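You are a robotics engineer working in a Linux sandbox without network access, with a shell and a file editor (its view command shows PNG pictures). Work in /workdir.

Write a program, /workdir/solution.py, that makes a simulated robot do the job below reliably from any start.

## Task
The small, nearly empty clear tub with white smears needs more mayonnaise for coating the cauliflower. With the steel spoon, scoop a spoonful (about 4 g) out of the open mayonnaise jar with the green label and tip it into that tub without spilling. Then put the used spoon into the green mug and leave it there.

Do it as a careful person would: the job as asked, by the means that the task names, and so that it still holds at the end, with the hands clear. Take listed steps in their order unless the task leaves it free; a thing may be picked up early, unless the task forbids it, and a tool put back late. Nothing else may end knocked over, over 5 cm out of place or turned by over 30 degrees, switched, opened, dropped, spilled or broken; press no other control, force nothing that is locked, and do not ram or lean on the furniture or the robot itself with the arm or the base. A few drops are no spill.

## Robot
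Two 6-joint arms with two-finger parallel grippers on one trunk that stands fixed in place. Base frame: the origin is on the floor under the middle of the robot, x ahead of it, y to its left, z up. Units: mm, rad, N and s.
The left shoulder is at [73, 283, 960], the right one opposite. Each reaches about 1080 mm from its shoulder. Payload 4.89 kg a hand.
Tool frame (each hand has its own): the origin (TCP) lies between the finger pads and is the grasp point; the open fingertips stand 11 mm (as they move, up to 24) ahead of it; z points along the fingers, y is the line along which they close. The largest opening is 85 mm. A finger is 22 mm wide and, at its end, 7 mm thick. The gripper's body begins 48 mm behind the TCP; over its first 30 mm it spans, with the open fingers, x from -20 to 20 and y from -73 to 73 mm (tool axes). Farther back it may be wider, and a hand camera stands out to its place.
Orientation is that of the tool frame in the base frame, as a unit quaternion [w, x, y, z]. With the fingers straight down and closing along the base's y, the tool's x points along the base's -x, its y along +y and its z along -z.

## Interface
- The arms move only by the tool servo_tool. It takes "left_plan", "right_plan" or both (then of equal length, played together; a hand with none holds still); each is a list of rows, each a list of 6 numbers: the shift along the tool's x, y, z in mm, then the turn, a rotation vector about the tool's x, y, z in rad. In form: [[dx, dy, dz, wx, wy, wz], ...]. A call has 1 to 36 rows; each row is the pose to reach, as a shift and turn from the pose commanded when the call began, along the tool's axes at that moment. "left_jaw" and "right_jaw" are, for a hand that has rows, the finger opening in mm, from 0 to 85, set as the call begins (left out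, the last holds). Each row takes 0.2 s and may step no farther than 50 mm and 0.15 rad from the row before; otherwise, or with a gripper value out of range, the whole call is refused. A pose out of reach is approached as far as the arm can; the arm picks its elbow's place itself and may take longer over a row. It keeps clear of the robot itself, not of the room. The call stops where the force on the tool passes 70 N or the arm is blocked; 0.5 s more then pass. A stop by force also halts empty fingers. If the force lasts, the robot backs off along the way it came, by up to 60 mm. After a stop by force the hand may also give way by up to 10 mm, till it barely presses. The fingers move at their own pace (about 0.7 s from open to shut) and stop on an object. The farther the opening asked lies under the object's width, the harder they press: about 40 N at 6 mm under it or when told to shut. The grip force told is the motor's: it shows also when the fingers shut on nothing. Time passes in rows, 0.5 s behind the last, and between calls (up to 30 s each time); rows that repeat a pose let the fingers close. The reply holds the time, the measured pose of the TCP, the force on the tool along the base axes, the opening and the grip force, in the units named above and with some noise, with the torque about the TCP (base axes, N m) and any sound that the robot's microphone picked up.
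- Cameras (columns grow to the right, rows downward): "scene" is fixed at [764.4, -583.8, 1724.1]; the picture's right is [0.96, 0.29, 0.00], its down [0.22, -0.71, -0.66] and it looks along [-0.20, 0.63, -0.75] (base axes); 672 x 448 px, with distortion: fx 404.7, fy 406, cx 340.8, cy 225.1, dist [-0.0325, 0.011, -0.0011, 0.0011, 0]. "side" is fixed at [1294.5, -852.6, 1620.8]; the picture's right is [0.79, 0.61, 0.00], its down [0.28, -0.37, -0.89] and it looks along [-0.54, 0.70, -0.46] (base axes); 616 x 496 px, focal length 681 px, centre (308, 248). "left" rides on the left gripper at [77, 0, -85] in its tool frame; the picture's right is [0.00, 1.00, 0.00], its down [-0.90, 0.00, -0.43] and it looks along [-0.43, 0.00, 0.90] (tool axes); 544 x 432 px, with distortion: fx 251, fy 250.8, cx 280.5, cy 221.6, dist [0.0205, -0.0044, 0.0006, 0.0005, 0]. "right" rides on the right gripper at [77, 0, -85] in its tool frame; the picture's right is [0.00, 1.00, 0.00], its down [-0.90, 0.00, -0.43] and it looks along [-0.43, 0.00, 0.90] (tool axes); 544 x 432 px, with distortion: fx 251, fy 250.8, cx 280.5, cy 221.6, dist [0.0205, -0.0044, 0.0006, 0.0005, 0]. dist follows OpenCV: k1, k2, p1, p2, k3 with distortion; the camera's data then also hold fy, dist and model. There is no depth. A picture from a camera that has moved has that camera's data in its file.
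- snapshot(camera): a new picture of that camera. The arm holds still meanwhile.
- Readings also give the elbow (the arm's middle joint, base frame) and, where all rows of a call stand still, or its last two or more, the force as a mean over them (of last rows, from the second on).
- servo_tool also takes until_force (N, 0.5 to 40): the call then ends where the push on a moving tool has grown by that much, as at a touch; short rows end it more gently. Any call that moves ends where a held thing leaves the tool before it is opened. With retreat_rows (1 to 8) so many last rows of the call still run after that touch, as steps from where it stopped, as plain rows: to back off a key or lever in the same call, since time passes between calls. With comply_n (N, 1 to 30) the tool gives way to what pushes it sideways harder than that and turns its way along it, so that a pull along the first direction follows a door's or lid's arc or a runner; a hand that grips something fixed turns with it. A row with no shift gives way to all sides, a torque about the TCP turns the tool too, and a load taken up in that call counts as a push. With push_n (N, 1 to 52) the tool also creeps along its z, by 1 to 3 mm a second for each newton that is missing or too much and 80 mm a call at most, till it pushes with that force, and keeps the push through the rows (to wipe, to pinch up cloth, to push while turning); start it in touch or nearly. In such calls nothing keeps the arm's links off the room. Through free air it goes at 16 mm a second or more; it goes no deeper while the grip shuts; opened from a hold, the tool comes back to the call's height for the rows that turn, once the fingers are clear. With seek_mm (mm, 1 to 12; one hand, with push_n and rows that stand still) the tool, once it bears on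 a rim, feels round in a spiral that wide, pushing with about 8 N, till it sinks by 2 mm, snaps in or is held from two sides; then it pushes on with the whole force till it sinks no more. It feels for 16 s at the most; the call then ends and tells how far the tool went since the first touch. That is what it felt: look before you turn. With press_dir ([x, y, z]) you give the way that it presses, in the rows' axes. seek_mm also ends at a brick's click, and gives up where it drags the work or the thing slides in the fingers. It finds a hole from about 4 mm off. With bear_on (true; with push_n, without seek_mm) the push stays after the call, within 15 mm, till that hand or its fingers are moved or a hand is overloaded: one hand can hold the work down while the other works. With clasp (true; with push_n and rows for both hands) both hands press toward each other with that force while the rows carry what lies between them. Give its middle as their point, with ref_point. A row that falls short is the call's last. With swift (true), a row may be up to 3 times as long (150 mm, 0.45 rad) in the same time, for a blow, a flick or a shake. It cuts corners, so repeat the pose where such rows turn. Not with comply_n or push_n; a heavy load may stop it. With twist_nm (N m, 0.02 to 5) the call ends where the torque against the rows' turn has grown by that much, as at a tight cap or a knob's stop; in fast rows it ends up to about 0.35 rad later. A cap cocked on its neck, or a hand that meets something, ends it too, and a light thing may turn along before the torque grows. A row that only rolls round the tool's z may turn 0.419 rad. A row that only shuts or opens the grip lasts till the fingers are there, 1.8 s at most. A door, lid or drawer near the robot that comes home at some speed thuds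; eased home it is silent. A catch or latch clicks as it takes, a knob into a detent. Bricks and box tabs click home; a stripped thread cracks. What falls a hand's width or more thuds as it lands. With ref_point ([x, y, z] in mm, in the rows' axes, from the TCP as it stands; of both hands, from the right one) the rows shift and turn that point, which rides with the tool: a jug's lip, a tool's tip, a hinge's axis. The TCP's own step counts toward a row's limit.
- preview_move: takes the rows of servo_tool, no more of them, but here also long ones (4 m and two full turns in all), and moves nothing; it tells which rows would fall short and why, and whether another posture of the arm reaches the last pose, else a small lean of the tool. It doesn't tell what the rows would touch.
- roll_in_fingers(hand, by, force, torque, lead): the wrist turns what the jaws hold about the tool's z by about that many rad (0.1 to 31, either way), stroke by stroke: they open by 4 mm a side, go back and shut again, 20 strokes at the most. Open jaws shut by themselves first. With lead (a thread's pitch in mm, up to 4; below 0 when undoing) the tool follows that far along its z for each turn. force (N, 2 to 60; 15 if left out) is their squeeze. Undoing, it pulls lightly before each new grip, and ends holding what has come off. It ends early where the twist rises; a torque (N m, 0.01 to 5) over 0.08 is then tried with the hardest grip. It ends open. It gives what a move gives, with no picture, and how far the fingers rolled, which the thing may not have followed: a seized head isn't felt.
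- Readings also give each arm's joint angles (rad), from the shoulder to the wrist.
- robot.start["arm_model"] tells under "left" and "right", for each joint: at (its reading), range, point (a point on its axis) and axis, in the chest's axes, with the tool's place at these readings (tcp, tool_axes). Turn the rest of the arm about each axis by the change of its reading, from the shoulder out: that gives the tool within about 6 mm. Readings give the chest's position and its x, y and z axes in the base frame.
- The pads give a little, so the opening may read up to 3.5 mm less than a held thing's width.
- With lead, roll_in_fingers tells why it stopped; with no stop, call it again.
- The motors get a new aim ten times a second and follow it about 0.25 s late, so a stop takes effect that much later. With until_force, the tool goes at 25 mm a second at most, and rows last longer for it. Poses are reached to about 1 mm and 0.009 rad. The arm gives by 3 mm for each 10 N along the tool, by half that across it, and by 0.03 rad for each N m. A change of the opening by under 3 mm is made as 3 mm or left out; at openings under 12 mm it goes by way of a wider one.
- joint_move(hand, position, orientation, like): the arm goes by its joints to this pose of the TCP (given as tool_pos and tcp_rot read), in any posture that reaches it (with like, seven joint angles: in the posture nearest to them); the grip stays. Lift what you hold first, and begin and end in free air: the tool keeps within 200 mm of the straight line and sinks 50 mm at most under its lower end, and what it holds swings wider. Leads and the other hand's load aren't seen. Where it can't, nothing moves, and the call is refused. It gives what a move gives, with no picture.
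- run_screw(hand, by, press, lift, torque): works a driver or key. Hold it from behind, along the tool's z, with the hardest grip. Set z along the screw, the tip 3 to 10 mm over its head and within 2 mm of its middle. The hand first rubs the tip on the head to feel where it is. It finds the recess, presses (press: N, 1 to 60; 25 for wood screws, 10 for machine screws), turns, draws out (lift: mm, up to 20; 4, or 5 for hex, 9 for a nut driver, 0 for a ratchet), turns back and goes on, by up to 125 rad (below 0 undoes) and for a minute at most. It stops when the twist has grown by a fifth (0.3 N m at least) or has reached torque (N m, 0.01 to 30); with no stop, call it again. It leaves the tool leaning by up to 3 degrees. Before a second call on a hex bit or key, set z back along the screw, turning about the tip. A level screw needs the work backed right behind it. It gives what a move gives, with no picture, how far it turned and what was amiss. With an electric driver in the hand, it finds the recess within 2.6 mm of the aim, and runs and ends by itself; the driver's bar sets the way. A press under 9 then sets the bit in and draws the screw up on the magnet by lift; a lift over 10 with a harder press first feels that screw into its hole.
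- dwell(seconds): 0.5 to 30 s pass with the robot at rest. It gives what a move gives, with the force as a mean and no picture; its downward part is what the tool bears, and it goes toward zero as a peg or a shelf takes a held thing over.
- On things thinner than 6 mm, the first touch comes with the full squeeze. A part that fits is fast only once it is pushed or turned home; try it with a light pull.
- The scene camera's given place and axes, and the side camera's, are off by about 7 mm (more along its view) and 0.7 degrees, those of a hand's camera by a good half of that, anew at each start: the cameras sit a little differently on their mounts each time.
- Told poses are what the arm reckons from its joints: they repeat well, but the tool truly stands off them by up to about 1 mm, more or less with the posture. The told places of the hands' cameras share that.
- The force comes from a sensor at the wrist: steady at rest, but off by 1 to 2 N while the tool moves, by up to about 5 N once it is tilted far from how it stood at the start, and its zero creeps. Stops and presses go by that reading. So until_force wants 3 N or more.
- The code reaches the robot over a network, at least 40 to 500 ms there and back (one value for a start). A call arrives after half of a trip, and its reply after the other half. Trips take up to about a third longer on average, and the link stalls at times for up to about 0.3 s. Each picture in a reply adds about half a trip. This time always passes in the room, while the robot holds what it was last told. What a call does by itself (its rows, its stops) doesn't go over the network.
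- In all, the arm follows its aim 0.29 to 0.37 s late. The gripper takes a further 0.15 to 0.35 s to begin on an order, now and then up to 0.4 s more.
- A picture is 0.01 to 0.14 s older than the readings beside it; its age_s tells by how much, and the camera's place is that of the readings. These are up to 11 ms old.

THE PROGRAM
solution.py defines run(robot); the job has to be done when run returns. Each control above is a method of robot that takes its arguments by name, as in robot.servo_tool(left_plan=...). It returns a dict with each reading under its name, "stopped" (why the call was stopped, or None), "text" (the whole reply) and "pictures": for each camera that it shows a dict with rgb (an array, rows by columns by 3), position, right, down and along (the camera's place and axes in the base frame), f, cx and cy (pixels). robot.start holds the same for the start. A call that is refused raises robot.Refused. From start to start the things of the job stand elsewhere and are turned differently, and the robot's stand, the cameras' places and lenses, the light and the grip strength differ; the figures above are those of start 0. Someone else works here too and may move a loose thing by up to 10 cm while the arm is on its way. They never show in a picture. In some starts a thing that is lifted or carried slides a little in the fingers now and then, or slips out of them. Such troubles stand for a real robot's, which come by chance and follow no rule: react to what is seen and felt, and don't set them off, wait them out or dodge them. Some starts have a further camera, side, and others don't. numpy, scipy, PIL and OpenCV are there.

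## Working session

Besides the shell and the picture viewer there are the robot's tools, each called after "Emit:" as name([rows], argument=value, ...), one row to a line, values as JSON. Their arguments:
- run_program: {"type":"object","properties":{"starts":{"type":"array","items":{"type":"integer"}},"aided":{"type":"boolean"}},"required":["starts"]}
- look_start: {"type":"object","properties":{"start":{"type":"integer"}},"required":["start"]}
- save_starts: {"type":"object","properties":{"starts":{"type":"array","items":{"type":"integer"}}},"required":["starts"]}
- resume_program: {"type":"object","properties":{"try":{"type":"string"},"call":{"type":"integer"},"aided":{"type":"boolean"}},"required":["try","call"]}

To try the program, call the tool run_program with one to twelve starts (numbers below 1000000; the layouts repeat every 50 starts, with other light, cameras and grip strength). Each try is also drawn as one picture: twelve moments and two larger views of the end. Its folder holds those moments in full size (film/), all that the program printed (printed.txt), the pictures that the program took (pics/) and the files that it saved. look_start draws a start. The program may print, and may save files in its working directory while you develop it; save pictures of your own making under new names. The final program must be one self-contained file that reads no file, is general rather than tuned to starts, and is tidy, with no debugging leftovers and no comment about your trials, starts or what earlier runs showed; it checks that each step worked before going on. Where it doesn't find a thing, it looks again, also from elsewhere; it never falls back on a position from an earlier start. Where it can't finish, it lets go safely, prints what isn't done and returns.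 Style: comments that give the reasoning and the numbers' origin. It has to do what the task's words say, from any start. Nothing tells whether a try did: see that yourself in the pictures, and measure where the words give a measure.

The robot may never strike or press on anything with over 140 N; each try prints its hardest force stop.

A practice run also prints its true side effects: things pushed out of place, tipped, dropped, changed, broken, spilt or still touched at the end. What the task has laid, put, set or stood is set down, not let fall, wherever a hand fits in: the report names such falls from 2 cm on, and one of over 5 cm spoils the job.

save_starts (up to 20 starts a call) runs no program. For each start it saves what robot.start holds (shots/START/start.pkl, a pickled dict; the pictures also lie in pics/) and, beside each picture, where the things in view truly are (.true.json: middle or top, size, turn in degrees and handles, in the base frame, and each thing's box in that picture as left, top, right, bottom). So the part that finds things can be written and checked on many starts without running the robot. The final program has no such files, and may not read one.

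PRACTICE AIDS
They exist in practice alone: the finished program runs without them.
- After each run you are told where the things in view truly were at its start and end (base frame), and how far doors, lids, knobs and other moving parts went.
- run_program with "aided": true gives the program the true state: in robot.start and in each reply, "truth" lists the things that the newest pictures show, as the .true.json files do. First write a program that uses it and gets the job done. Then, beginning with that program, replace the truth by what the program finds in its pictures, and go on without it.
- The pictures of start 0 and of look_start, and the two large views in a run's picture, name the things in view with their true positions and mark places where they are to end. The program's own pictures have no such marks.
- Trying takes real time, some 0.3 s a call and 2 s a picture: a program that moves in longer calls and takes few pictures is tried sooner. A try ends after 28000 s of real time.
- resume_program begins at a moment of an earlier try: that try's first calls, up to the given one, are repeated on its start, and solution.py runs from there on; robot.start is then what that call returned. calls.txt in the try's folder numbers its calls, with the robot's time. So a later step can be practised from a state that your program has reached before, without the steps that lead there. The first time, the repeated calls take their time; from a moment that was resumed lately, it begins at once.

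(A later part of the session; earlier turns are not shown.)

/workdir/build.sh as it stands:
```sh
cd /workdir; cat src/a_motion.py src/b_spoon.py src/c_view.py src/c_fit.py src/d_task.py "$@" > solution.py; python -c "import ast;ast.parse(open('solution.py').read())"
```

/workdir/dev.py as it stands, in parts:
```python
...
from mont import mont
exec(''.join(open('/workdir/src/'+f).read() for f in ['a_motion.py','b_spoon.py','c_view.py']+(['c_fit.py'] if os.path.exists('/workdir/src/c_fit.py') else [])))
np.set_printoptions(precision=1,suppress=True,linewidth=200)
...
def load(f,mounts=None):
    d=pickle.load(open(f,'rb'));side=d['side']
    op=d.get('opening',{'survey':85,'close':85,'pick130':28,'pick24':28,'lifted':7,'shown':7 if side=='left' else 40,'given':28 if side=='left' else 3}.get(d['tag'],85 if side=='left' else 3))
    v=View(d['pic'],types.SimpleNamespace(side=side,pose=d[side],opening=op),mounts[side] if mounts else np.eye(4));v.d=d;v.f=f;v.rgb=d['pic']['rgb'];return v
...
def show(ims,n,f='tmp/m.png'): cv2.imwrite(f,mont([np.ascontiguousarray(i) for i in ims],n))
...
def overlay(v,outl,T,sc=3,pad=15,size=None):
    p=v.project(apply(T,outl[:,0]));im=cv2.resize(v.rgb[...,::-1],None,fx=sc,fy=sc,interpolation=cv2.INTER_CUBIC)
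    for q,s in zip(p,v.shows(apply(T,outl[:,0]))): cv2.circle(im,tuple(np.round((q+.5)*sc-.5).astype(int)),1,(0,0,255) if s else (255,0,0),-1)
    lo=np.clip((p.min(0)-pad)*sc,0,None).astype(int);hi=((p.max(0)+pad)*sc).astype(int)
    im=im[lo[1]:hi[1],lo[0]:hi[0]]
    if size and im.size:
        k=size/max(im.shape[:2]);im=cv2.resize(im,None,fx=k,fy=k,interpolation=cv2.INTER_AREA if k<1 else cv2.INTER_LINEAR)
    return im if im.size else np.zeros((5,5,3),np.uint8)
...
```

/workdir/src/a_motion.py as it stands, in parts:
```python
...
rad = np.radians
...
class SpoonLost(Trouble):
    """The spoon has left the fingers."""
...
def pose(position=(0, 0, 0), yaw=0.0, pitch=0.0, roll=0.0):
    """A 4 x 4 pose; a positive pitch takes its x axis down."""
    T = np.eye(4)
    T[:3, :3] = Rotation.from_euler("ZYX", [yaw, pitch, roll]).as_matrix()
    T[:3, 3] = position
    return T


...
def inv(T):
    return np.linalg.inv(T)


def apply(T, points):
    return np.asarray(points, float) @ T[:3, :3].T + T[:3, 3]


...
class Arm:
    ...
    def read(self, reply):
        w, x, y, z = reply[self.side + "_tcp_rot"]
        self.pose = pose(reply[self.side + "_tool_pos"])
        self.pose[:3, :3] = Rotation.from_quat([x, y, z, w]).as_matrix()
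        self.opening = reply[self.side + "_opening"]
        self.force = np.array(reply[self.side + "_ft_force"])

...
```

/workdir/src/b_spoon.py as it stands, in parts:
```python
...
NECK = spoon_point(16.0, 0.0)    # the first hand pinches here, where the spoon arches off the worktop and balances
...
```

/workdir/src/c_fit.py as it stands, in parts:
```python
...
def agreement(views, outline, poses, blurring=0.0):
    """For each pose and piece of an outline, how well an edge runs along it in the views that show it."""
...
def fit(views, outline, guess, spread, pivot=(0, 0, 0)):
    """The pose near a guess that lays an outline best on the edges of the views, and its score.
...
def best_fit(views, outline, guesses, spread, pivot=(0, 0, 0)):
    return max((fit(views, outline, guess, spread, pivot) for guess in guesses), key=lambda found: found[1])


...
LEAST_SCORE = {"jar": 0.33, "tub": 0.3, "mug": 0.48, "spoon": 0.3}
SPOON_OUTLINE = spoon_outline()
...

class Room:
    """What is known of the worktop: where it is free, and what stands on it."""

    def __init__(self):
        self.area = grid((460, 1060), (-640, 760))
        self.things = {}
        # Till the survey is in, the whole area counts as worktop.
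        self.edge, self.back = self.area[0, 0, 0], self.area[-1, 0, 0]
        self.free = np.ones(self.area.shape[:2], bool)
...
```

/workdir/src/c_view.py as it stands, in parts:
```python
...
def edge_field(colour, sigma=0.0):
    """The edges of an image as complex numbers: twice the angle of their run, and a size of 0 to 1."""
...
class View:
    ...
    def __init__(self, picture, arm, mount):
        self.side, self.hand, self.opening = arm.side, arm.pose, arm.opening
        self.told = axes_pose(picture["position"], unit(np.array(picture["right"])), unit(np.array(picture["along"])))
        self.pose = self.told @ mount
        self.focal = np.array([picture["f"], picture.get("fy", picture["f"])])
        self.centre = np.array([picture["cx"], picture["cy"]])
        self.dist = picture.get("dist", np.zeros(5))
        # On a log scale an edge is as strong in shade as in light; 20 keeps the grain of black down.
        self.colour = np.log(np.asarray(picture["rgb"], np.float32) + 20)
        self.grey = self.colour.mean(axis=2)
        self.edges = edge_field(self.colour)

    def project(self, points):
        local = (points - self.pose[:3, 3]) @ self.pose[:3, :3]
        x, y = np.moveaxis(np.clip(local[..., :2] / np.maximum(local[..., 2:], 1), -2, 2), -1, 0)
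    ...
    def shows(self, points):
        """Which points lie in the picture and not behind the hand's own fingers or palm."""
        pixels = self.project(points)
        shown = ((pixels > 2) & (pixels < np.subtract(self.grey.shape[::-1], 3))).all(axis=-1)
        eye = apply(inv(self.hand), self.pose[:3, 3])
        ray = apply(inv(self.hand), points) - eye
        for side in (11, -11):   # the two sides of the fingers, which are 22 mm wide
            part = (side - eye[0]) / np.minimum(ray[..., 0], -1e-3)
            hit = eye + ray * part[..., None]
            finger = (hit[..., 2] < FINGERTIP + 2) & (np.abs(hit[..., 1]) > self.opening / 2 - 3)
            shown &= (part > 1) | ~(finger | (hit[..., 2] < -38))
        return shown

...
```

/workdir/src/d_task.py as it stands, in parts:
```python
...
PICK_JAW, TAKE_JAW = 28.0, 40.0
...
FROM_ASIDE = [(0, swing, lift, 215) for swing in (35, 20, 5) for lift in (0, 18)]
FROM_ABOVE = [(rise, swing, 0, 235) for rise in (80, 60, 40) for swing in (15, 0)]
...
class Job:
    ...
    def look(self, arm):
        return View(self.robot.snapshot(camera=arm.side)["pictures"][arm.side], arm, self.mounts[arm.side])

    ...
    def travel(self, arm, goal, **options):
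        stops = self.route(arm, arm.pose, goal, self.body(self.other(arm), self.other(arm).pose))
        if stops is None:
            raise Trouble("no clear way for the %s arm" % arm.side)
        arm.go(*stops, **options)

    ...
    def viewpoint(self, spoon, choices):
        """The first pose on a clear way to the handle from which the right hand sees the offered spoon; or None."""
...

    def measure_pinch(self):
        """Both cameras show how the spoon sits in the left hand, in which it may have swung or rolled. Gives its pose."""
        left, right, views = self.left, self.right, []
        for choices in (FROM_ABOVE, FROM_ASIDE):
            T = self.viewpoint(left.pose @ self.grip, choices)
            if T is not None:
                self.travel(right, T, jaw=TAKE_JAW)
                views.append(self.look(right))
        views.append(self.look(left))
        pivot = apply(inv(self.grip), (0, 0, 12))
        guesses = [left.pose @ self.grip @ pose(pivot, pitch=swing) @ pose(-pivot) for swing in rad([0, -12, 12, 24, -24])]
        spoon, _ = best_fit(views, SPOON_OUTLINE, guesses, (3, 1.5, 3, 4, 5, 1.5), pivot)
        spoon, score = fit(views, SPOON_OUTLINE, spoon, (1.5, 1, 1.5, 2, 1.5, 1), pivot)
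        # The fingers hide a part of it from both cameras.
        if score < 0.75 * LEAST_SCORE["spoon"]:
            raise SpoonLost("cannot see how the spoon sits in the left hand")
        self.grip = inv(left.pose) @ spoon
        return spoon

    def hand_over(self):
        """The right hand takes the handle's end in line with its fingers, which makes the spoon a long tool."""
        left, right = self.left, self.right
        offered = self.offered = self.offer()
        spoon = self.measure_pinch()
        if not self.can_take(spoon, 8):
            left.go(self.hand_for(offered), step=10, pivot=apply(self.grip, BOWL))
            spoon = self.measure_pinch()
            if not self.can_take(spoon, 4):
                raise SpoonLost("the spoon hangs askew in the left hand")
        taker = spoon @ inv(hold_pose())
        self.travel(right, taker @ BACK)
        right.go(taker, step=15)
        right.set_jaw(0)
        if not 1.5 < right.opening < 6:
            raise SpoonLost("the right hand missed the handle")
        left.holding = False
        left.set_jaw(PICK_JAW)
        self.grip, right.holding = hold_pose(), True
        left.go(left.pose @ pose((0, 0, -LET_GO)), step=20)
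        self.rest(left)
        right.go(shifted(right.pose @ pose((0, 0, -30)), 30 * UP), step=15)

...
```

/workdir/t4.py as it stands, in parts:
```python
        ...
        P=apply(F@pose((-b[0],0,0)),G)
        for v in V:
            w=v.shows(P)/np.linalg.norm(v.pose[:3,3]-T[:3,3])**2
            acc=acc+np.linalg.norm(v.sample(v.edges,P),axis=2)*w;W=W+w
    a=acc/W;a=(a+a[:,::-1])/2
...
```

Emit:
run_program(starts=[103,75,80,63,89,109,110,158,169,79,22,66], aided=true)

```text
start 103: the program ran to its end; ended at 282 s after 116 calls; force stops 0; side effects: none; picture: runs/037_start103/film.png
truly, at the start (base frame, mm): spoon middle [722.0, 441.0, 909.0], turned 177.0 degrees; vegan mayonnaise jar middle [636.0, 184.0, 963.0], turned -31.0 degrees; mayonnaise tub middle [692.0, -92.0, 920.0], turned 111.0 degrees; mug middle [741.0, -334.0, 947.0], turned -145.0 degrees
truly, at the end (base frame, mm): spoon middle [729.0, -327.0, 982.0], turned 8.0 degrees; vegan mayonnaise jar middle [636.0, 184.0, 963.0], turned -31.0 degrees; mayonnaise tub middle [692.0, -92.0, 920.0], turned 111.0 degrees; mug middle [741.0, -334.0, 947.0], turned -145.0 degrees
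truly, parts that move: kitchen scale tare button slides from 0 (shut) to 2 (open) mm: -0 at the start, -0 to -0 on the way, -0 at the end; top left drawer unit drawer slides from 0 (shut) to 475 (open) mm: 0 at the start, 0 to 0 on the way, 0 at the end; second left drawer unit drawer slides from 0 (shut) to 475 (open) mm: 0 at the start, 0 to 0 on the way, 0 at the end; cooker oven dial turns from 0 (shut) to 260 (open) degrees: 0 at the start, 0 to 0 on the way, 0 at the end; third left drawer unit drawer slides from 0 (shut) to 475 (open) mm: 0 at the start, 0 to 0 on the way, 0 at the end
Taking the spoon again: the spoon is not where it was.
Taking the spoon again: the spoon slipped out of the left hand.
g4.5 g5.0

start 75: the program ran to its end; ended at 328 s after 128 calls; force stops 0; side effects: none; picture: runs/037_start75/film.png
truly, at the start (base frame, mm): spoon middle [785.0, 210.0, 909.0], turned 19.0 degrees; vegan mayonnaise jar middle [730.0, 24.0, 963.0], turned 77.0 degrees; mayonnaise tub middle [713.0, -119.0, 920.0], turned -88.0 degrees; mug middle [661.0, -403.0, 947.0], turned -89.0 degrees
truly, at the end (base frame, mm): spoon middle [628.0, -388.0, 988.0], turned 5.0 degrees; vegan mayonnaise jar middle [730.0, 24.0, 963.0], turned 77.0 degrees; mayonnaise tub middle [713.0, -119.0, 920.0], turned -88.0 degrees; mug middle [661.0, -403.0, 947.0], turned -89.0 degrees
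truly, parts that move: kitchen scale tare button slides from 0 (shut) to 2 (open) mm: -0 at the start, -0 to -0 on the way, -0 at the end; top left drawer unit drawer slides from 0 (shut) to 475 (open) mm: 0 at the start, 0 to 0 on the way, 0 at the end; second left drawer unit drawer slides from 0 (shut) to 475 (open) mm: 0 at the start, 0 to 0 on the way, 0 at the end
g6.3 g2.5 g2.8 g3.9 g4.6

start 80: the program ran to its end; ended at 203 s after 86 calls; force stops 0; side effects: none; picture: runs/037_start80/film.png
truly, at the start (base frame, mm): spoon middle [723.0, 338.0, 909.0], turned 41.0 degrees; vegan mayonnaise jar middle [673.0, 150.0, 963.0], turned 1.0 degrees; mayonnaise tub middle [708.0, -46.0, 920.0], turned 162.0 degrees; mug middle [691.0, -200.0, 947.0], turned 179.0 degrees
truly, at the end (base frame, mm): spoon middle [677.0, -210.0, 988.0], turned 18.0 degrees; vegan mayonnaise jar middle [673.0, 150.0, 963.0], turned 1.0 degrees; mayonnaise tub middle [708.0, -46.0, 920.0], turned 162.0 degrees; mug middle [691.0, -200.0, 947.0], turned 179.0 degrees
truly, parts that move: kitchen scale tare button slides from 0 (shut) to 2 (open) mm: -0 at the start, -0 to -0 on the way, -0 at the end; top left drawer unit drawer slides from 0 (shut) to 475 (open) mm: 0 at the start, 0 to 0 on the way, 0 at the end; second left drawer unit drawer slides from 0 (shut) to 475 (open) mm: 0 at the start, 0 to 0 on the way, 0 at the end
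g3.9 g4.3

start 63: the program ran to its end; ended at 205 s after 86 calls; force stops 0; side effects: none; picture: runs/037_start63/film.png
truly, at the start (base frame, mm): spoon middle [799.0, 413.0, 909.0], turned 98.0 degrees; vegan mayonnaise jar middle [750.0, 208.0, 963.0], turned -49.0 degrees; mayonnaise tub middle [731.0, -41.0, 920.0], turned 83.0 degrees; mug middle [716.0, -339.0, 947.0], turned -177.0 degrees
truly, at the end (base frame, mm): spoon middle [707.0, -341.0, 982.0], turned 7.0 degrees; vegan mayonnaise jar middle [750.0, 208.0, 963.0], turned -49.0 degrees; mayonnaise tub middle [731.0, -41.0, 920.0], turned 82.0 degrees; mug middle [716.0, -339.0, 947.0], turned -177.0 degrees
truly, parts that move: kitchen scale tare button slides from 0 (shut) to 2 (open) mm: -0 at the start, -0 to -0 on the way, -0 at the end; top left drawer unit drawer slides from 0 (shut) to 475 (open) mm: 0 at the start, 0 to 0 on the way, 0 at the end; second left drawer unit drawer slides from 0 (shut) to 475 (open) mm: 0 at the start, 0 to 0 on the way, 0 at the end; cooker oven dial turns from 0 (shut) to 260 (open) degrees: 0 at the start, 0 to 0 on the way, 0 at the end; third left drawer unit drawer slides from 0 (shut) to 475 (open) mm: 0 at the start, 0 to 0 on the way, 0 at the end
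g3.8 g4.5

start 89: the program ran to its end; ended at 251 s after 100 calls; force stops 0; side effects: none; picture: runs/037_start89/film.png
truly, at the start (base frame, mm): spoon middle [672.0, 439.0, 909.0], turned 134.0 degrees; vegan mayonnaise jar middle [781.0, 149.0, 963.0], turned 16.0 degrees; mayonnaise tub middle [703.0, -108.0, 920.0], turned 34.0 degrees; mug middle [693.0, -376.0, 947.0], turned 53.0 degrees
truly, at the end (base frame, mm): spoon middle [648.0, -391.0, 988.0], turned 0.0 degrees; vegan mayonnaise jar middle [781.0, 149.0, 963.0], turned 16.0 degrees; mayonnaise tub middle [703.0, -108.0, 920.0], turned 34.0 degrees; mug middle [693.0, -376.0, 947.0], turned 53.0 degrees
truly, parts that move: kitchen scale tare button slides from 0 (shut) to 2 (open) mm: -0 at the start, -0 to -0 on the way, -0 at the end; top left drawer unit drawer slides from 0 (shut) to 475 (open) mm: 0 at the start, 0 to 0 on the way, 0 at the end; second left drawer unit drawer slides from 0 (shut) to 475 (open) mm: 0 at the start, 0 to 0 on the way, 0 at the end; cooker oven dial turns from 0 (shut) to 260 (open) degrees: 0 at the start, 0 to 0 on the way, 0 at the end
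g5.3 g3.6 g3.6

start 109: the program ran to its end; ended at 242 s after 100 calls; force stops 0; side effects: none; picture: runs/037_start109/film.png
truly, at the start (base frame, mm): spoon middle [709.0, 207.0, 909.0], turned 92.0 degrees; vegan mayonnaise jar middle [821.0, 168.0, 963.0], turned 175.0 degrees; mayonnaise tub middle [731.0, -11.0, 920.0], turned -149.0 degrees; mug middle [695.0, -326.0, 947.0], turned -159.0 degrees
truly, at the end (base frame, mm): spoon middle [679.0, -323.0, 988.0], turned 9.0 degrees; vegan mayonnaise jar middle [821.0, 168.0, 963.0], turned 175.0 degrees; mayonnaise tub middle [731.0, -11.0, 920.0], turned -149.0 degrees; mug middle [695.0, -326.0, 947.0], turned -159.0 degrees
truly, parts that move: kitchen scale tare button slides from 0 (shut) to 2 (open) mm: -0 at the start, -0 to -0 on the way, -0 at the end; top left drawer unit drawer slides from 0 (shut) to 475 (open) mm: 0 at the start, 0 to 0 on the way, 0 at the end; second left drawer unit drawer slides from 0 (shut) to 475 (open) mm: 0 at the start, 0 to 0 on the way, 0 at the end
g3.0 g4.1 g4.6

start 110: the program ran to its end; ended at 316 s after 127 calls; force stops 0; side effects: none; picture: runs/037_start110/film.png
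truly, at the start (base frame, mm): spoon middle [638.0, 428.0, 909.0], turned -83.0 degrees; vegan mayonnaise jar middle [665.0, 159.0, 963.0], turned 26.0 degrees; mayonnaise tub middle [670.0, -18.0, 920.0], turned 17.0 degrees; mug middle [627.0, -212.0, 947.0], turned 122.0 degrees
truly, at the end (base frame, mm): spoon middle [612.0, -237.0, 983.0], turned 15.0 degrees; vegan mayonnaise jar middle [665.0, 159.0, 963.0], turned 26.0 degrees; mayonnaise tub middle [670.0, -18.0, 920.0], turned 17.0 degrees; mug middle [627.0, -212.0, 947.0], turned 122.0 degrees
truly, parts that move: kitchen scale tare button slides from 0 (shut) to 2 (open) mm: -0 at the start, -0 to -0 on the way, -0 at the end; top left drawer unit drawer slides from 0 (shut) to 475 (open) mm: 0 at the start, 0 to 0 on the way, 0 at the end; second left drawer unit drawer slides from 0 (shut) to 475 (open) mm: 0 at the start, 0 to 0 on the way, 0 at the end
Taking the spoon again: the spoon is not where it was.
g5.3 g2.7 g3.4 g3.6

start 158: the program ran to its end; ended at 231 s after 92 calls; force stops 0; side effects: none; picture: runs/037_start158/film.png
truly, at the start (base frame, mm): spoon middle [655.0, 346.0, 909.0], turned 137.0 degrees; vegan mayonnaise jar middle [704.0, 59.0, 963.0], turned 159.0 degrees; mayonnaise tub middle [689.0, -163.0, 920.0], turned 167.0 degrees; mug middle [656.0, -364.0, 947.0], turned -177.0 degrees
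truly, at the end (base frame, mm): spoon middle [647.0, -366.0, 982.0], turned 9.0 degrees; vegan mayonnaise jar middle [704.0, 59.0, 963.0], turned 159.0 degrees; mayonnaise tub middle [689.0, -163.0, 920.0], turned 167.0 degrees; mug middle [656.0, -364.0, 947.0], turned -177.0 degrees
truly, parts that move: kitchen scale tare button slides from 0 (shut) to 2 (open) mm: -0 at the start, -0 to -0 on the way, -0 at the end; top left drawer unit drawer slides from 0 (shut) to 475 (open) mm: 0 at the start, 0 to 0 on the way, 0 at the end; second left drawer unit drawer slides from 0 (shut) to 475 (open) mm: 0 at the start, 0 to 0 on the way, 0 at the end
g4.1 g4.9

start 169: the program ran to its end; ended at 320 s after 127 calls; force stops 0; side effects: none; picture: runs/037_start169/film.png
truly, at the start (base frame, mm): spoon middle [583.0, 349.0, 909.0], turned 52.0 degrees; vegan mayonnaise jar middle [592.0, 158.0, 963.0], turned -13.0 degrees; mayonnaise tub middle [620.0, -37.0, 920.0], turned 68.0 degrees; mug middle [606.0, -251.0, 947.0], turned -73.0 degrees
truly, at the end (base frame, mm): spoon middle [569.0, -245.0, 989.0], turned 17.0 degrees; vegan mayonnaise jar middle [592.0, 158.0, 963.0], turned -13.0 degrees; mayonnaise tub middle [620.0, -37.0, 920.0], turned 68.0 degrees; mug middle [606.0, -251.0, 947.0], turned -73.0 degrees
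truly, parts that move: kitchen scale tare button slides from 0 (shut) to 2 (open) mm: -0 at the start, -0 to -0 on the way, -0 at the end; top left drawer unit drawer slides from 0 (shut) to 475 (open) mm: 0 at the start, 0 to 0 on the way, 0 at the end
Taking the spoon again: the spoon is not where it was.
g2.1 g4.9 g3.3 g3.6

start 79: the program ran to its end; ended at 286 s after 112 calls; force stops 0; side effects: none; picture: runs/037_start79/film.png
truly, at the start (base frame, mm): spoon middle [664.0, 381.0, 909.0], turned -105.0 degrees; vegan mayonnaise jar middle [809.0, 133.0, 963.0], turned -166.0 degrees; mayonnaise tub middle [723.0, -79.0, 920.0], turned -6.0 degrees; mug middle [770.0, -312.0, 947.0], turned -175.0 degrees
truly, at the end (base frame, mm): spoon middle [761.0, -314.0, 982.0], turned 6.0 degrees; vegan mayonnaise jar middle [809.0, 133.0, 963.0], turned -166.0 degrees; mayonnaise tub middle [723.0, -79.0, 920.0], turned -6.0 degrees; mug middle [770.0, -312.0, 947.0], turned -175.0 degrees
truly, parts that move: kitchen scale tare button slides from 0 (shut) to 2 (open) mm: -0 at the start, -0 to -0 on the way, -0 at the end; top left drawer unit drawer slides from 0 (shut) to 475 (open) mm: 0 at the start, 0 to 0 on the way, 0 at the end; second left drawer unit drawer slides from 0 (shut) to 475 (open) mm: 0 at the start, 0 to 0 on the way, 0 at the end
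Taking the spoon again: the spoon is not where it was.
g3.0 g4.4 g5.4

start 22: the program ran to its end; ended at 234 s after 86 calls; force stops 0; side effects: none; picture: runs/037_start22/film.png
truly, at the start (base frame, mm): spoon middle [708.0, 292.0, 909.0], turned 8.0 degrees; vegan mayonnaise jar middle [826.0, 114.0, 963.0], turned -29.0 degrees; mayonnaise tub middle [755.0, -86.0, 920.0], turned 144.0 degrees; mug middle [691.0, -363.0, 947.0], turned -54.0 degrees
truly, at the end (base frame, mm): spoon middle [649.0, -355.0, 988.0], turned 7.0 degrees; vegan mayonnaise jar middle [826.0, 114.0, 963.0], turned -29.0 degrees; mayonnaise tub middle [755.0, -86.0, 920.0], turned 144.0 degrees; mug middle [691.0, -363.0, 947.0], turned -54.0 degrees
truly, parts that move: kitchen scale tare button slides from 0 (shut) to 2 (open) mm: -0 at the start, -0 to -0 on the way, -0 at the end; top left drawer unit drawer slides from 0 (shut) to 475 (open) mm: 0 at the start, 0 to 0 on the way, 0 at the end; second left drawer unit drawer slides from 0 (shut) to 475 (open) mm: 0 at the start, 0 to 0 on the way, 0 at the end
g3.3 g4.9

start 66: the program ran to its end; ended at 296 s after 101 calls; force stops 0; side effects: none; picture: runs/037_start66/film.png
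truly, at the start (base frame, mm): spoon middle [711.0, 233.0, 909.0], turned -116.0 degrees; vegan mayonnaise jar middle [696.0, 65.0, 963.0], turned 125.0 degrees; mayonnaise tub middle [602.0, -222.0, 920.0], turned -159.0 degrees; mug middle [754.0, -458.0, 947.0], turned -165.0 degrees
truly, at the end (base frame, mm): spoon middle [738.0, -452.0, 988.0], turned -4.0 degrees; vegan mayonnaise jar middle [696.0, 65.0, 963.0], turned 125.0 degrees; mayonnaise tub middle [602.0, -222.0, 920.0], turned -159.0 degrees; mug middle [754.0, -458.0, 947.0], turned -165.0 degrees
truly, parts that move: kitchen scale tare button slides from 0 (shut) to 2 (open) mm: -0 at the start, -0 to -0 on the way, -0 at the end; top left drawer unit drawer slides from 0 (shut) to 475 (open) mm: 0 at the start, 0 to 0 on the way, 0 at the end; cooker oven dial turns from 0 (shut) to 260 (open) degrees: 0 at the start, 0 to 0 on the way, 0 at the end
g2.9 g4.4 g5.1
```

```bash
cd /workdir && grep -h "RAISE\|jaw right 0" runs/037_*/diag.txt | cut -c1-130; grep -v " fit " runs/037_start103/diag.txt | sed -n 8,22p | cut -c1-150;  cat > t20.py <<'E'
from dev import *
from multiprocessing import Pool
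def one(fs):
    d=pickle.load(open(fs[0],'rb'));V=[load(f,d['mounts']) for f in fs]
    tr=[t for v in V for t in (v.d['truth'] or []) if t['name']=='spoon']
    if not tr: return None
    t=tr[-1]
    g=d['grip'];pivot=apply(inv(g),(0,0,12));S0=d['left']@g
    out=fs[0][5:22];ims=[]
    for mode in (0,1):
        t0=time.time()
        rolls=[0] if mode==0 else [0,-20,20]
        guesses = [S0 @ pose(pivot, pitch=swing,roll=roll) @ pose(-pivot) for swing in rad([0, -12, 12, 24, -24]) for roll in rad(rolls)]
        S,sc=best_fit(V,SPOON_OUTLINE,guesses,(3, 1.5, 3, 4, 5, 1.5) if mode==0 else (3,1,3,7,5,1),pivot)
        S,sc=fit(V, SPOON_OUTLINE, S, (1.5, 1, 1.5, 2, 1.5, 1), pivot)
        e=(apply(S,(0,0,9))-t['centre'])@S[:3,:3]
        r=np.degrees(Rotation.from_matrix(S[:3,:3]).as_euler('ZYX'))
        out+=' | %.2f e%s tilt %.0f/%d yaw %.0f/%d roll %.0f %.1fs'%(sc,np.round(e),np.degrees(np.arccos(S[2,2])),t['tilt'],r[0],t['yaw'],r[2],time.time()-t0)
    return out,np.hstack([cv2.copyMakeBorder(i,0,300-i.shape[0] if i.shape[0]<300 else 0,0,0,0)[:300] for i in [overlay(v,SPOON_OUTLINE,S,3,size=300) for v in V]])
J=[]
for run in sys.argv[1:]:
    fs=sorted(glob.glob(run+'/v*measurepinch*'))
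    J+=[fs[k:k+3] for k in range(0,len(fs)-2,3)]
cv2.setNumThreads(1);ims=[]
for o in Pool().map(one,J):
    if o: print(o[0]);ims.append(o[1])
show(ims,4)
E
OMP_NUM_THREADS=1 OPENBLAS_NUM_THREADS=1 python t20.py runs/037_*
```

```text
   62 RAISE SpoonLost ('the spoon is not where it was',) ['pick_up']
  103 RAISE SpoonLost ('the spoon slipped out of the left hand',) ['hand_over', 'offer']
  166 jaw right 0 -> 3.7 [-2.2  0.6  2. ]
   90 jaw right 0 -> 3.6 [ 1.  -0.8 -3.7]
   59 RAISE SpoonLost ('the spoon is not where it was',) ['pick_up']
  123 jaw right 0 -> 3.5 [-1.1 -0.3 -0.6]
  112 jaw right 0 -> 3.6 [1.1 1.8 3.8]
   61 RAISE SpoonLost ('the spoon is not where it was',) ['pick_up']
  129 jaw right 0 -> 3.7 [ 1.  -0.6  0.8]
  108 jaw right 0 -> 3.6 [2.  0.  4.7]
   95 jaw right 0 -> 3.6 [ 3.2 -2.8  5.1]
  116 jaw right 0 -> 3.6 [ 0.5  1.2 -0.6]
   87 jaw right 0 -> 3.6 [1.3 2.1 2.3]
   60 RAISE SpoonLost ('the spoon is not where it was',) ['pick_up']
  125 jaw right 0 -> 3.6 [ 1.5 -2.   0.4]
   94 jaw right 0 -> 3.7 [ 0.9 -1.3  0.4]
   94 jaw right 0 -> 3.5 [ 0.  -1.4  1. ]
   77 v14_findspoon_left.pkl best 148 0.48 [699.4 528.1 900. ] [-0.7  2.3  0.  11.9  0.   1.4]
   83 v15_pickup_left.pkl best 148 0.42 [699.2 528.  899.7] [ 0.2  2.  -0.3 13.5 -0.1  1.1]
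   86 v16_pickup_left.pkl best 148 0.49 [699.8 527.8 899.9] [ 2.7  2.8 -0.1 13.5  0.2  2.1]
   90 stopped ['pick_up'] stopped in row 12 (left hand): the force on the tool changed by as much as was asked; the commanded pose now lies on the row
   94 jaw left 0 -> 6.4 [0.2 0.1 0.3]
   95 low_way 17
  103 RAISE SpoonLost ('the spoon slipped out of the left hand',) ['hand_over', 'offer']
  104 jaw right 40.0 -> 40.5 [ 0.3  0.  -0.3]
  107 jaw left 28.0 -> 28.1 [ 0.7 -0.2  0.4]
  117 v18_findspoon_left.pkl best 148 0.39 [706.9 395.5 898.8] [-1.3  2.9 -1.2 15.6  0.4  2.2]
  126 v19_pickup_left.pkl best 148 0.43 [714.9 395.5 900.6] [ 4.1 -1.1  0.6 -0.8  0.2 -0.8]
  130 v20_pickup_left.pkl best 148 0.61 [715.3 395.1 899.7] [-0.  -0.1 -0.3 -0.5 -0.1 -0. ]
  134 stopped ['pick_up'] stopped in row 12 (left hand): the force on the tool changed by as much as was asked; the commanded pose now lies on the row
  138 jaw left 0 -> 6.4 [-0.2  0.3 -0.2]
  140 low_way 1
037_start103/v21_ | 0.26 e[-0. -0. -2.] tilt 49/48 yaw 55/56 roll -9 2.7s | 0.26 e[-0. -0. -2.] tilt 49/48 yaw 55/56 roll -9 7.2s
037_start109/v13_ | 0.29 e[-0.  0.  0.] tilt 29/28 yaw 49/50 roll 3 2.5s | 0.29 e[-0.  0.  0.] tilt 29/28 yaw 49/50 roll 3 7.2s
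037_start110/v17_ | 0.28 e[0. 0. 0.] tilt 31/30 yaw 27/26 roll -5 2.8s | 0.28 e[0. 0. 0.] tilt 31/30 yaw 27/26 roll -5 7.1s
037_start158/v13_ | 0.28 e[ 0. -0. -3.] tilt 25/28 yaw 22/23 roll 2 2.5s | 0.30 e[ 1. -0. -4.] tilt 35/28 yaw 22/23 roll -18 6.8s
037_start158/v16_ | 0.29 e[ 0. -0. -3.] tilt 29/31 yaw 24/25 roll 1 2.6s | 0.29 e[ 0. -0. -3.] tilt 29/31 yaw 24/25 roll 2 7.1s
037_start169/v17_ | 0.32 e[ 0. -0. -0.] tilt 47/48 yaw 71/71 roll -1 2.6s | 0.32 e[ 0. -0. -0.] tilt 47/48 yaw 71/71 roll -1 7.4s
037_start22/v13_h | 0.32 e[ 0.  0. -1.] tilt 28/28 yaw 36/37 roll -3 2.8s | 0.32 e[ 0.  0. -1.] tilt 28/28 yaw 36/37 roll -3 7.2s
037_start63/v13_h | 0.25 e[-3.  2. -3.] tilt 35/29 yaw 25/23 roll -5 2.6s | 0.24 e[ 0.  0. -1.] tilt 32/29 yaw 22/23 roll -12 7.5s
037_start66/v13_h | 0.31 e[-0. -0. -1.] tilt 27/28 yaw 22/21 roll 1 2.7s | 0.31 e[-0. -0. -1.] tilt 27/28 yaw 22/21 roll 1 7.4s
037_start75/v13_h | 0.31 e[-1. -1.  1.] tilt 29/28 yaw 34/34 roll 4 2.7s | 0.31 e[-1. -1.  1.] tilt 29/28 yaw 34/34 roll 4 7.0s
037_start79/v17_h | 0.35 e[ 0. -1. -1.] tilt 29/29 yaw 23/23 roll 3 2.8s | 0.35 e[ 0. -1. -1.] tilt 29/29 yaw 23/23 roll 3 7.1s
037_start80/v13_h | 0.29 e[-0.  1. -1.] tilt 31/31 yaw 24/24 roll -4 2.6s | 0.29 e[-0.  1. -1.] tilt 31/31 yaw 24/24 roll -4 7.4s
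037_start89/v13_h | 0.27 e[-0. -0. -1.] tilt 39/39 yaw 58/59 roll -5 2.7s | 0.27 e[-0. -0. -1.] tilt 39/39 yaw 58/59 roll -5 7.2s
```

View /workdir/tmp/m.png

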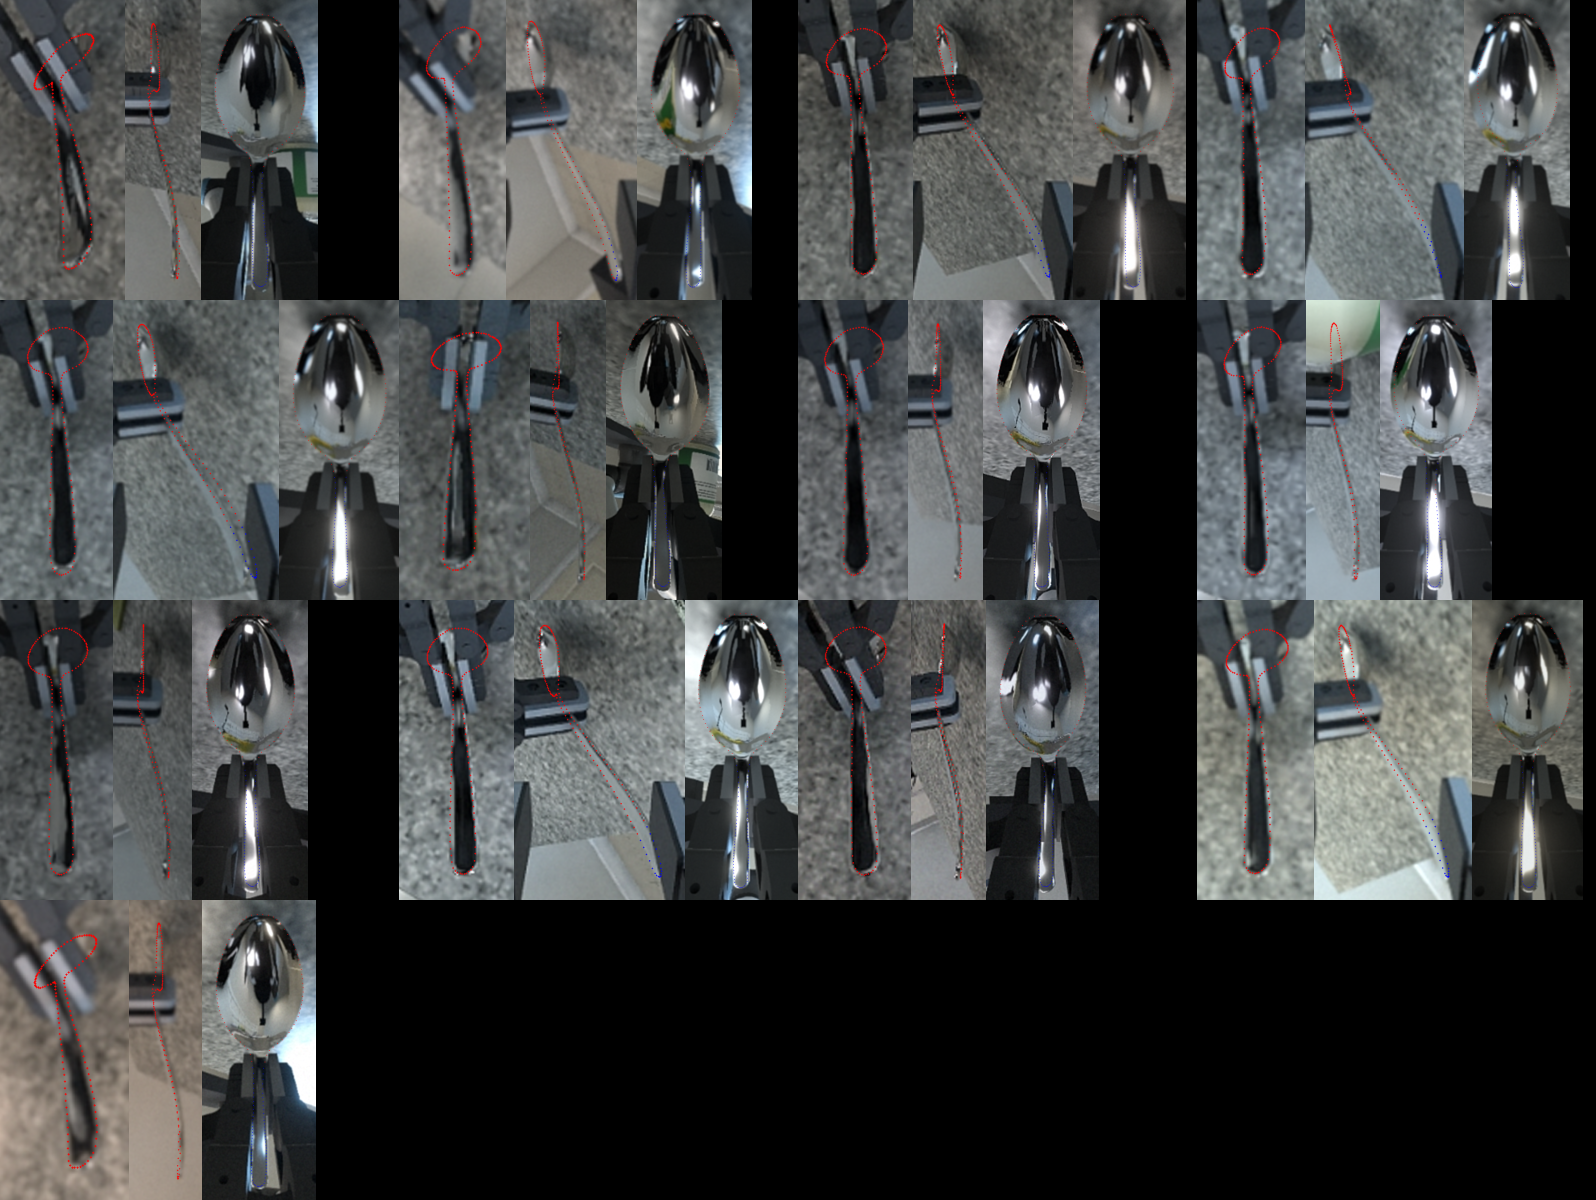

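```bash
cd /workdir && python - <<'E'
p='src/c_view.py';s=open(p).read()
s=s.replace('''        self.edges = edge_field(self.colour)

''','''        self.edges = edge_field(self.colour)
        self.screen = None    # the pose of another hand, which hides what lies in and beyond its fingers

''')
s=s.replace('''not behind the hand's own fingers or palm."""''','''not behind fingers or the hand's own palm."""''')
s=s.replace('''        eye = apply(inv(self.hand), self.pose[:3, 3])
''','''        if self.screen is not None:
            shown &= apply(inv(self.screen), points)[..., 0] < -14
        eye = apply(inv(self.hand), self.pose[:3, 3])
''')
open(p,'w').write(s)
p='t20.py';s=open(p).read()
s=s.replace("    g=d['grip']","    for v in V:\n        if v.side=='right': v.screen=d['left']\n    g=d['grip']")
s=s.replace("    J+=[fs[k:k+3] for k in range(0,len(fs)-2,3)]","    n=3 if run>'runs/037' else 2\n    J+=[fs[k:k+n] for k in range(0,len(fs)-n+1,n)]")
open(p,'w').write(s)
E
OMP_NUM_THREADS=1 OPENBLAS_NUM_THREADS=1 python t20.py runs/037_* runs/030_start103 runs/029_start22 runs/028_start21 runs/029_start24
```

```text
037_start103/v21_ | 0.52 e[-0. -1. -1.] tilt 48/48 yaw 56/56 roll -2 2.8s | 0.52 e[-0. -1. -1.] tilt 48/48 yaw 56/56 roll -2 7.4s
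037_start109/v13_ | 0.51 e[-0.  1. -2.] tilt 28/28 yaw 48/50 roll -6 2.7s | 0.51 e[-0.  1. -2.] tilt 28/28 yaw 48/50 roll -6 6.5s
037_start110/v17_ | 0.52 e[-0.  0.  0.] tilt 31/30 yaw 27/26 roll -6 2.6s | 0.52 e[-0.  0.  0.] tilt 31/30 yaw 27/26 roll -6 6.0s
037_start158/v13_ | 0.50 e[ 0. -1. -0.] tilt 28/28 yaw 23/23 roll -4 2.9s | 0.51 e[ 1. -0. -2.] tilt 36/28 yaw 21/23 roll -24 7.7s
037_start158/v16_ | 0.51 e[ 0. -0. -0.] tilt 32/31 yaw 24/25 roll -5 2.8s | 0.51 e[ 0. -0. -0.] tilt 32/31 yaw 24/25 roll -5 7.1s
037_start169/v17_ | 0.52 e[ 0. -0. -0.] tilt 47/48 yaw 71/71 roll -2 2.6s | 0.52 e[ 0. -0. -0.] tilt 47/48 yaw 71/71 roll -2 6.8s
037_start22/v13_h | 0.54 e[ 0.  0. -0.] tilt 28/28 yaw 36/37 roll 1 2.8s | 0.54 e[ 0.  0. -0.] tilt 28/28 yaw 36/37 roll 1 6.9s
037_start63/v13_h | 0.51 e[-0.  1. -0.] tilt 28/29 yaw 22/23 roll -1 2.6s | 0.51 e[-0.  1. -0.] tilt 28/29 yaw 22/23 roll -1 6.8s
037_start66/v13_h | 0.46 e[-0. -0. -1.] tilt 27/28 yaw 22/21 roll 1 2.6s | 0.46 e[-0. -0. -1.] tilt 27/28 yaw 22/21 roll 1 7.4s
037_start75/v13_h | 0.53 e[-1. -1.  1.] tilt 29/28 yaw 34/34 roll -3 2.7s | 0.53 e[-1. -1.  1.] tilt 30/28 yaw 34/34 roll -4 6.8s
037_start79/v17_h | 0.51 e[ 0. -1. -0.] tilt 28/29 yaw 24/23 roll 4 2.6s | 0.51 e[ 0. -1. -0.] tilt 28/29 yaw 24/23 roll 4 7.1s
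037_start80/v13_h | 0.50 e[-0.  0. -1.] tilt 31/31 yaw 24/24 roll -1 2.9s | 0.51 e[-0.  1. -1.] tilt 32/31 yaw 24/24 roll -9 7.6s
037_start89/v13_h | 0.51 e[-0. -0. -1.] tilt 39/39 yaw 58/59 roll -4 2.9s | 0.51 e[-0. -0. -1.] tilt 39/39 yaw 58/59 roll -4 7.4s
030_start103/v17_ | 0.40 e[-1. -1. -2.] tilt 47/55 yaw 55/54 roll -8 1.9s | 0.48 e[ 0. -1. -2.] tilt 55/55 yaw 55/54 roll -31 5.5s
030_start103/v23_ | 0.52 e[ 0. -0. -1.] tilt 45/45 yaw 54/54 roll -9 2.0s | 0.44 e[-2. -2. -1.] tilt 47/45 yaw 58/54 roll -14 5.7s
029_start22/v13_h | 0.50 e[ 1.  1. -1.] tilt 27/28 yaw 20/22 roll 0 2.3s | 0.50 e[ 1.  1. -1.] tilt 27/28 yaw 21/22 roll 0 5.7s
028_start21/v17_h | 0.52 e[-1. -3. -0.] tilt 32/35 yaw 52/49 roll -6 2.0s | 0.53 e[-1. -1. -1.] tilt 36/35 yaw 49/49 roll -16 5.6s
029_start24/v17_h | 0.47 e[ 1. -2. -0.] tilt 33/32 yaw 21/20 roll -16 2.1s | 0.48 e[ 1. -2. -0.] tilt 33/32 yaw 21/20 roll -16 5.6s
```

```bash
cd /workdir && python - <<'E'
p='src/d_task.py';s=open(p).read()
a=s.index('    def measure_pinch(');b=s.index('    def hand_over(')
s=s[:a]+'''    def measure_pinch(self):
        """The right camera shows the handle and the left one the bowl. Gives the spoon's pose."""
        left, right, views = self.left, self.right, []
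        for choices in (FROM_ABOVE, FROM_ASIDE):
            T = self.viewpoint(left.pose @ self.grip, choices)
            if T is not None:
                self.travel(right, T, jaw=TAKE_JAW)
                views.append(self.look(right))
                views[-1].screen = left.pose
        spoon = fit_pinched_spoon(views + [self.look(left)], left.pose @ self.grip) if views else None
        if spoon is None:
            raise SpoonLost("cannot see how the spoon sits in the left hand")
        self.grip = inv(left.pose) @ spoon
        return spoon

'''+s[b:]
open(p,'w').write(s)
p='src/c_fit.py';s=open(p).read()
s=s.replace('''class Room:''','''def fit_pinched_spoon(views, guess):
    """The same for the spoon pinched by its neck, about which it may have swung and rolled."""
    def turned(spoon, **turn):
        return spoon @ pose(NECK, **turn) @ pose(-NECK)
    spread = (3, 1.5, 3, 4, 5, 1.5)
    upright, score = best_fit(views, SPOON_OUTLINE, [turned(guess, pitch=swing) for swing in rad([0, -12, 12, 24, -24])], spread, NECK)
    rolled, rolled_score = best_fit(views, SPOON_OUTLINE, [turned(upright, roll=roll) for roll in rad([-30, -18, 18, 30])], spread, NECK)
    # A roll changes the outline little and is rare, so it has to fit plainly better.
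    found, score = fit(views, SPOON_OUTLINE, rolled if rolled_score > score + 0.03 else upright, (1.5, 1, 1.5, 2, 1.5, 1), NECK)
    return found if score > LEAST_SCORE["spoon"] else None


class Room:''')
open(p,'w').write(s)
E
cat > t21.py <<'E'
from dev import *
from multiprocessing import Pool
def one(fs):
    d=pickle.load(open(fs[0],'rb'));V=[load(f,d['mounts']) for f in fs]
    tr=[t for v in V for t in (v.d['truth'] or []) if t['name']=='spoon']
    if not tr: return None
    t=tr[-1]
    for v in V:
        if v.side=='right': v.screen=d['left']
    S=fit_pinched_spoon(V,d['left']@d['grip'])
    if S is None: return fs[0][5:22]+' None'
    e=(apply(S,(0,0,9))-t['centre'])@S[:3,:3]
    r=np.degrees(Rotation.from_matrix(S[:3,:3]).as_euler('ZYX'))
    return fs[0][5:21]+' %.2f e%s dt %.0f dy %.0f r %.0f'%(agreement(V,SPOON_OUTLINE,S[None]).sum(),np.round(e).astype(int),np.degrees(np.arccos(S[2,2]))-t['tilt'],r[0]-t['yaw'],r[2])
J=[]
for run in sys.argv[1:]:
    fs=sorted(glob.glob(run+'/v*measurepinch*'))
    n=3 if run>'runs/037' else 2
    J+=[fs[k:k+n] for k in range(0,len(fs)-n+1,n)]
cv2.setNumThreads(1)
O=[o for o in Pool().map(one,J) if o]
for k in range(0,len(O),2): print(' | '.join(x.ljust(58) for x in O[k:k+2]))
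E
OMP_NUM_THREADS=1 OPENBLAS_NUM_THREADS=1 python t21.py runs/037_* runs/030_* runs/029_* runs/028_start21
```

```text
037_start103/v21 0.52 e[ 0 -1 -1] dt -0 dy 0 r -2          | 037_start109/v13 0.51 e[ 0  1 -2] dt -0 dy -2 r -6        
037_start110/v17 0.52 e[0 0 0] dt 1 dy 1 r -6              | 037_start158/v13 0.50 e[ 0 -1  0] dt 0 dy 0 r -4          
037_start158/v16 0.51 e[0 0 0] dt 1 dy -1 r -5             | 037_start169/v17 0.52 e[0 0 0] dt -1 dy -0 r -2           
037_start22/v13_ 0.54 e[0 0 0] dt -0 dy -1 r 1             | 037_start63/v13_ 0.51 e[0 1 0] dt -1 dy -1 r -1           
037_start66/v13_ 0.46 e[ 0  0 -1] dt -1 dy 1 r 1           | 037_start75/v13_ 0.53 e[-1 -1  1] dt 2 dy -0 r -3         
037_start79/v17_ 0.51 e[ 0 -1  0] dt -1 dy 1 r 4           | 037_start80/v13_ 0.50 e[ 0  0 -1] dt 0 dy 0 r -1          
037_start89/v13_ 0.51 e[ 0  0 -1] dt 0 dy -1 r -3          | 030_start100/v13 0.49 e[-1 -1  1] dt 1 dy -0 r -4         
030_start101/v13 0.51 e[ 0  1 -1] dt 0 dy -3 r -5          | 030_start102/v13 0.53 e[ 1 -1 -1] dt -1 dy 0 r 2          
030_start103/v17 0.48 e[ 0 -1 -2] dt -0 dy 1 r -31         | 030_start103/v23 0.52 e[ 0  0 -1] dt -0 dy -0 r -9        
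030_start104/v17 0.47 e[ 0 -1 -1] dt -2 dy -1 r 8          | 030_start15/v13_ 0.50 e[ 0  0 -1] dt -1 dy -0 r 2         
030_start34/v13_ 0.49 e[-1  6 -1] dt 8 dy -3 r -24         | 030_start35/v13_ 0.44 e[1 1 1] dt 0 dy -1 r -3            
030_start36/v21_ 0.52 e[0 1 0] dt 0 dy -1 r -2             | 030_start37/v13_ 0.52 e[-1 -1 -1] dt -1 dy -1 r 1         
030_start38/v17_ 0.54 e[1 0 0] dt -1 dy -0 r 1             | 030_start39/v17_ 0.50 e[ 1  0 -1] dt -1 dy -2 r 2         
029_start22/v13_ 0.50 e[ 1  1 -1] dt -1 dy -1 r 0          | 029_start23/v13_ 0.49 e[ 0 -1  1] dt 1 dy -1 r -3         
029_start24/v17_ 0.47 e[ 1 -2  0] dt 1 dy 1 r -16          | 029_start25/v17_ 0.54 e[-1  4 -1] dt 7 dy -5 r -23        
029_start26/v17_ 0.51 e[0 0 1] dt 1 dy -0 r -2             | 029_start27/v13_ 0.51 e[ 0 -1  0] dt -0 dy 1 r 5          
029_start28/v13_ 0.55 e[ 0  0 -1] dt -1 dy -1 r 3          | 029_start29/v17_ 0.40 e[ 3 -2 -3] dt -3 dy -5 r -9        
029_start30/v17_ 0.48 e[-1  0 -1] dt -1 dy -1 r -3         | 029_start31/v13_ 0.55 e[ 0  0 -1] dt -1 dy -1 r 0         
029_start32/v13_ 0.49 e[ 1 -1  0] dt -0 dy 1 r -4          | 029_start33/v13_ 0.49 e[ 0 -1  0] dt 0 dy -1 r 0          
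028_start21/v17_ 0.52 e[-1 -3 -1] dt -3 dy 3 r -6         
```

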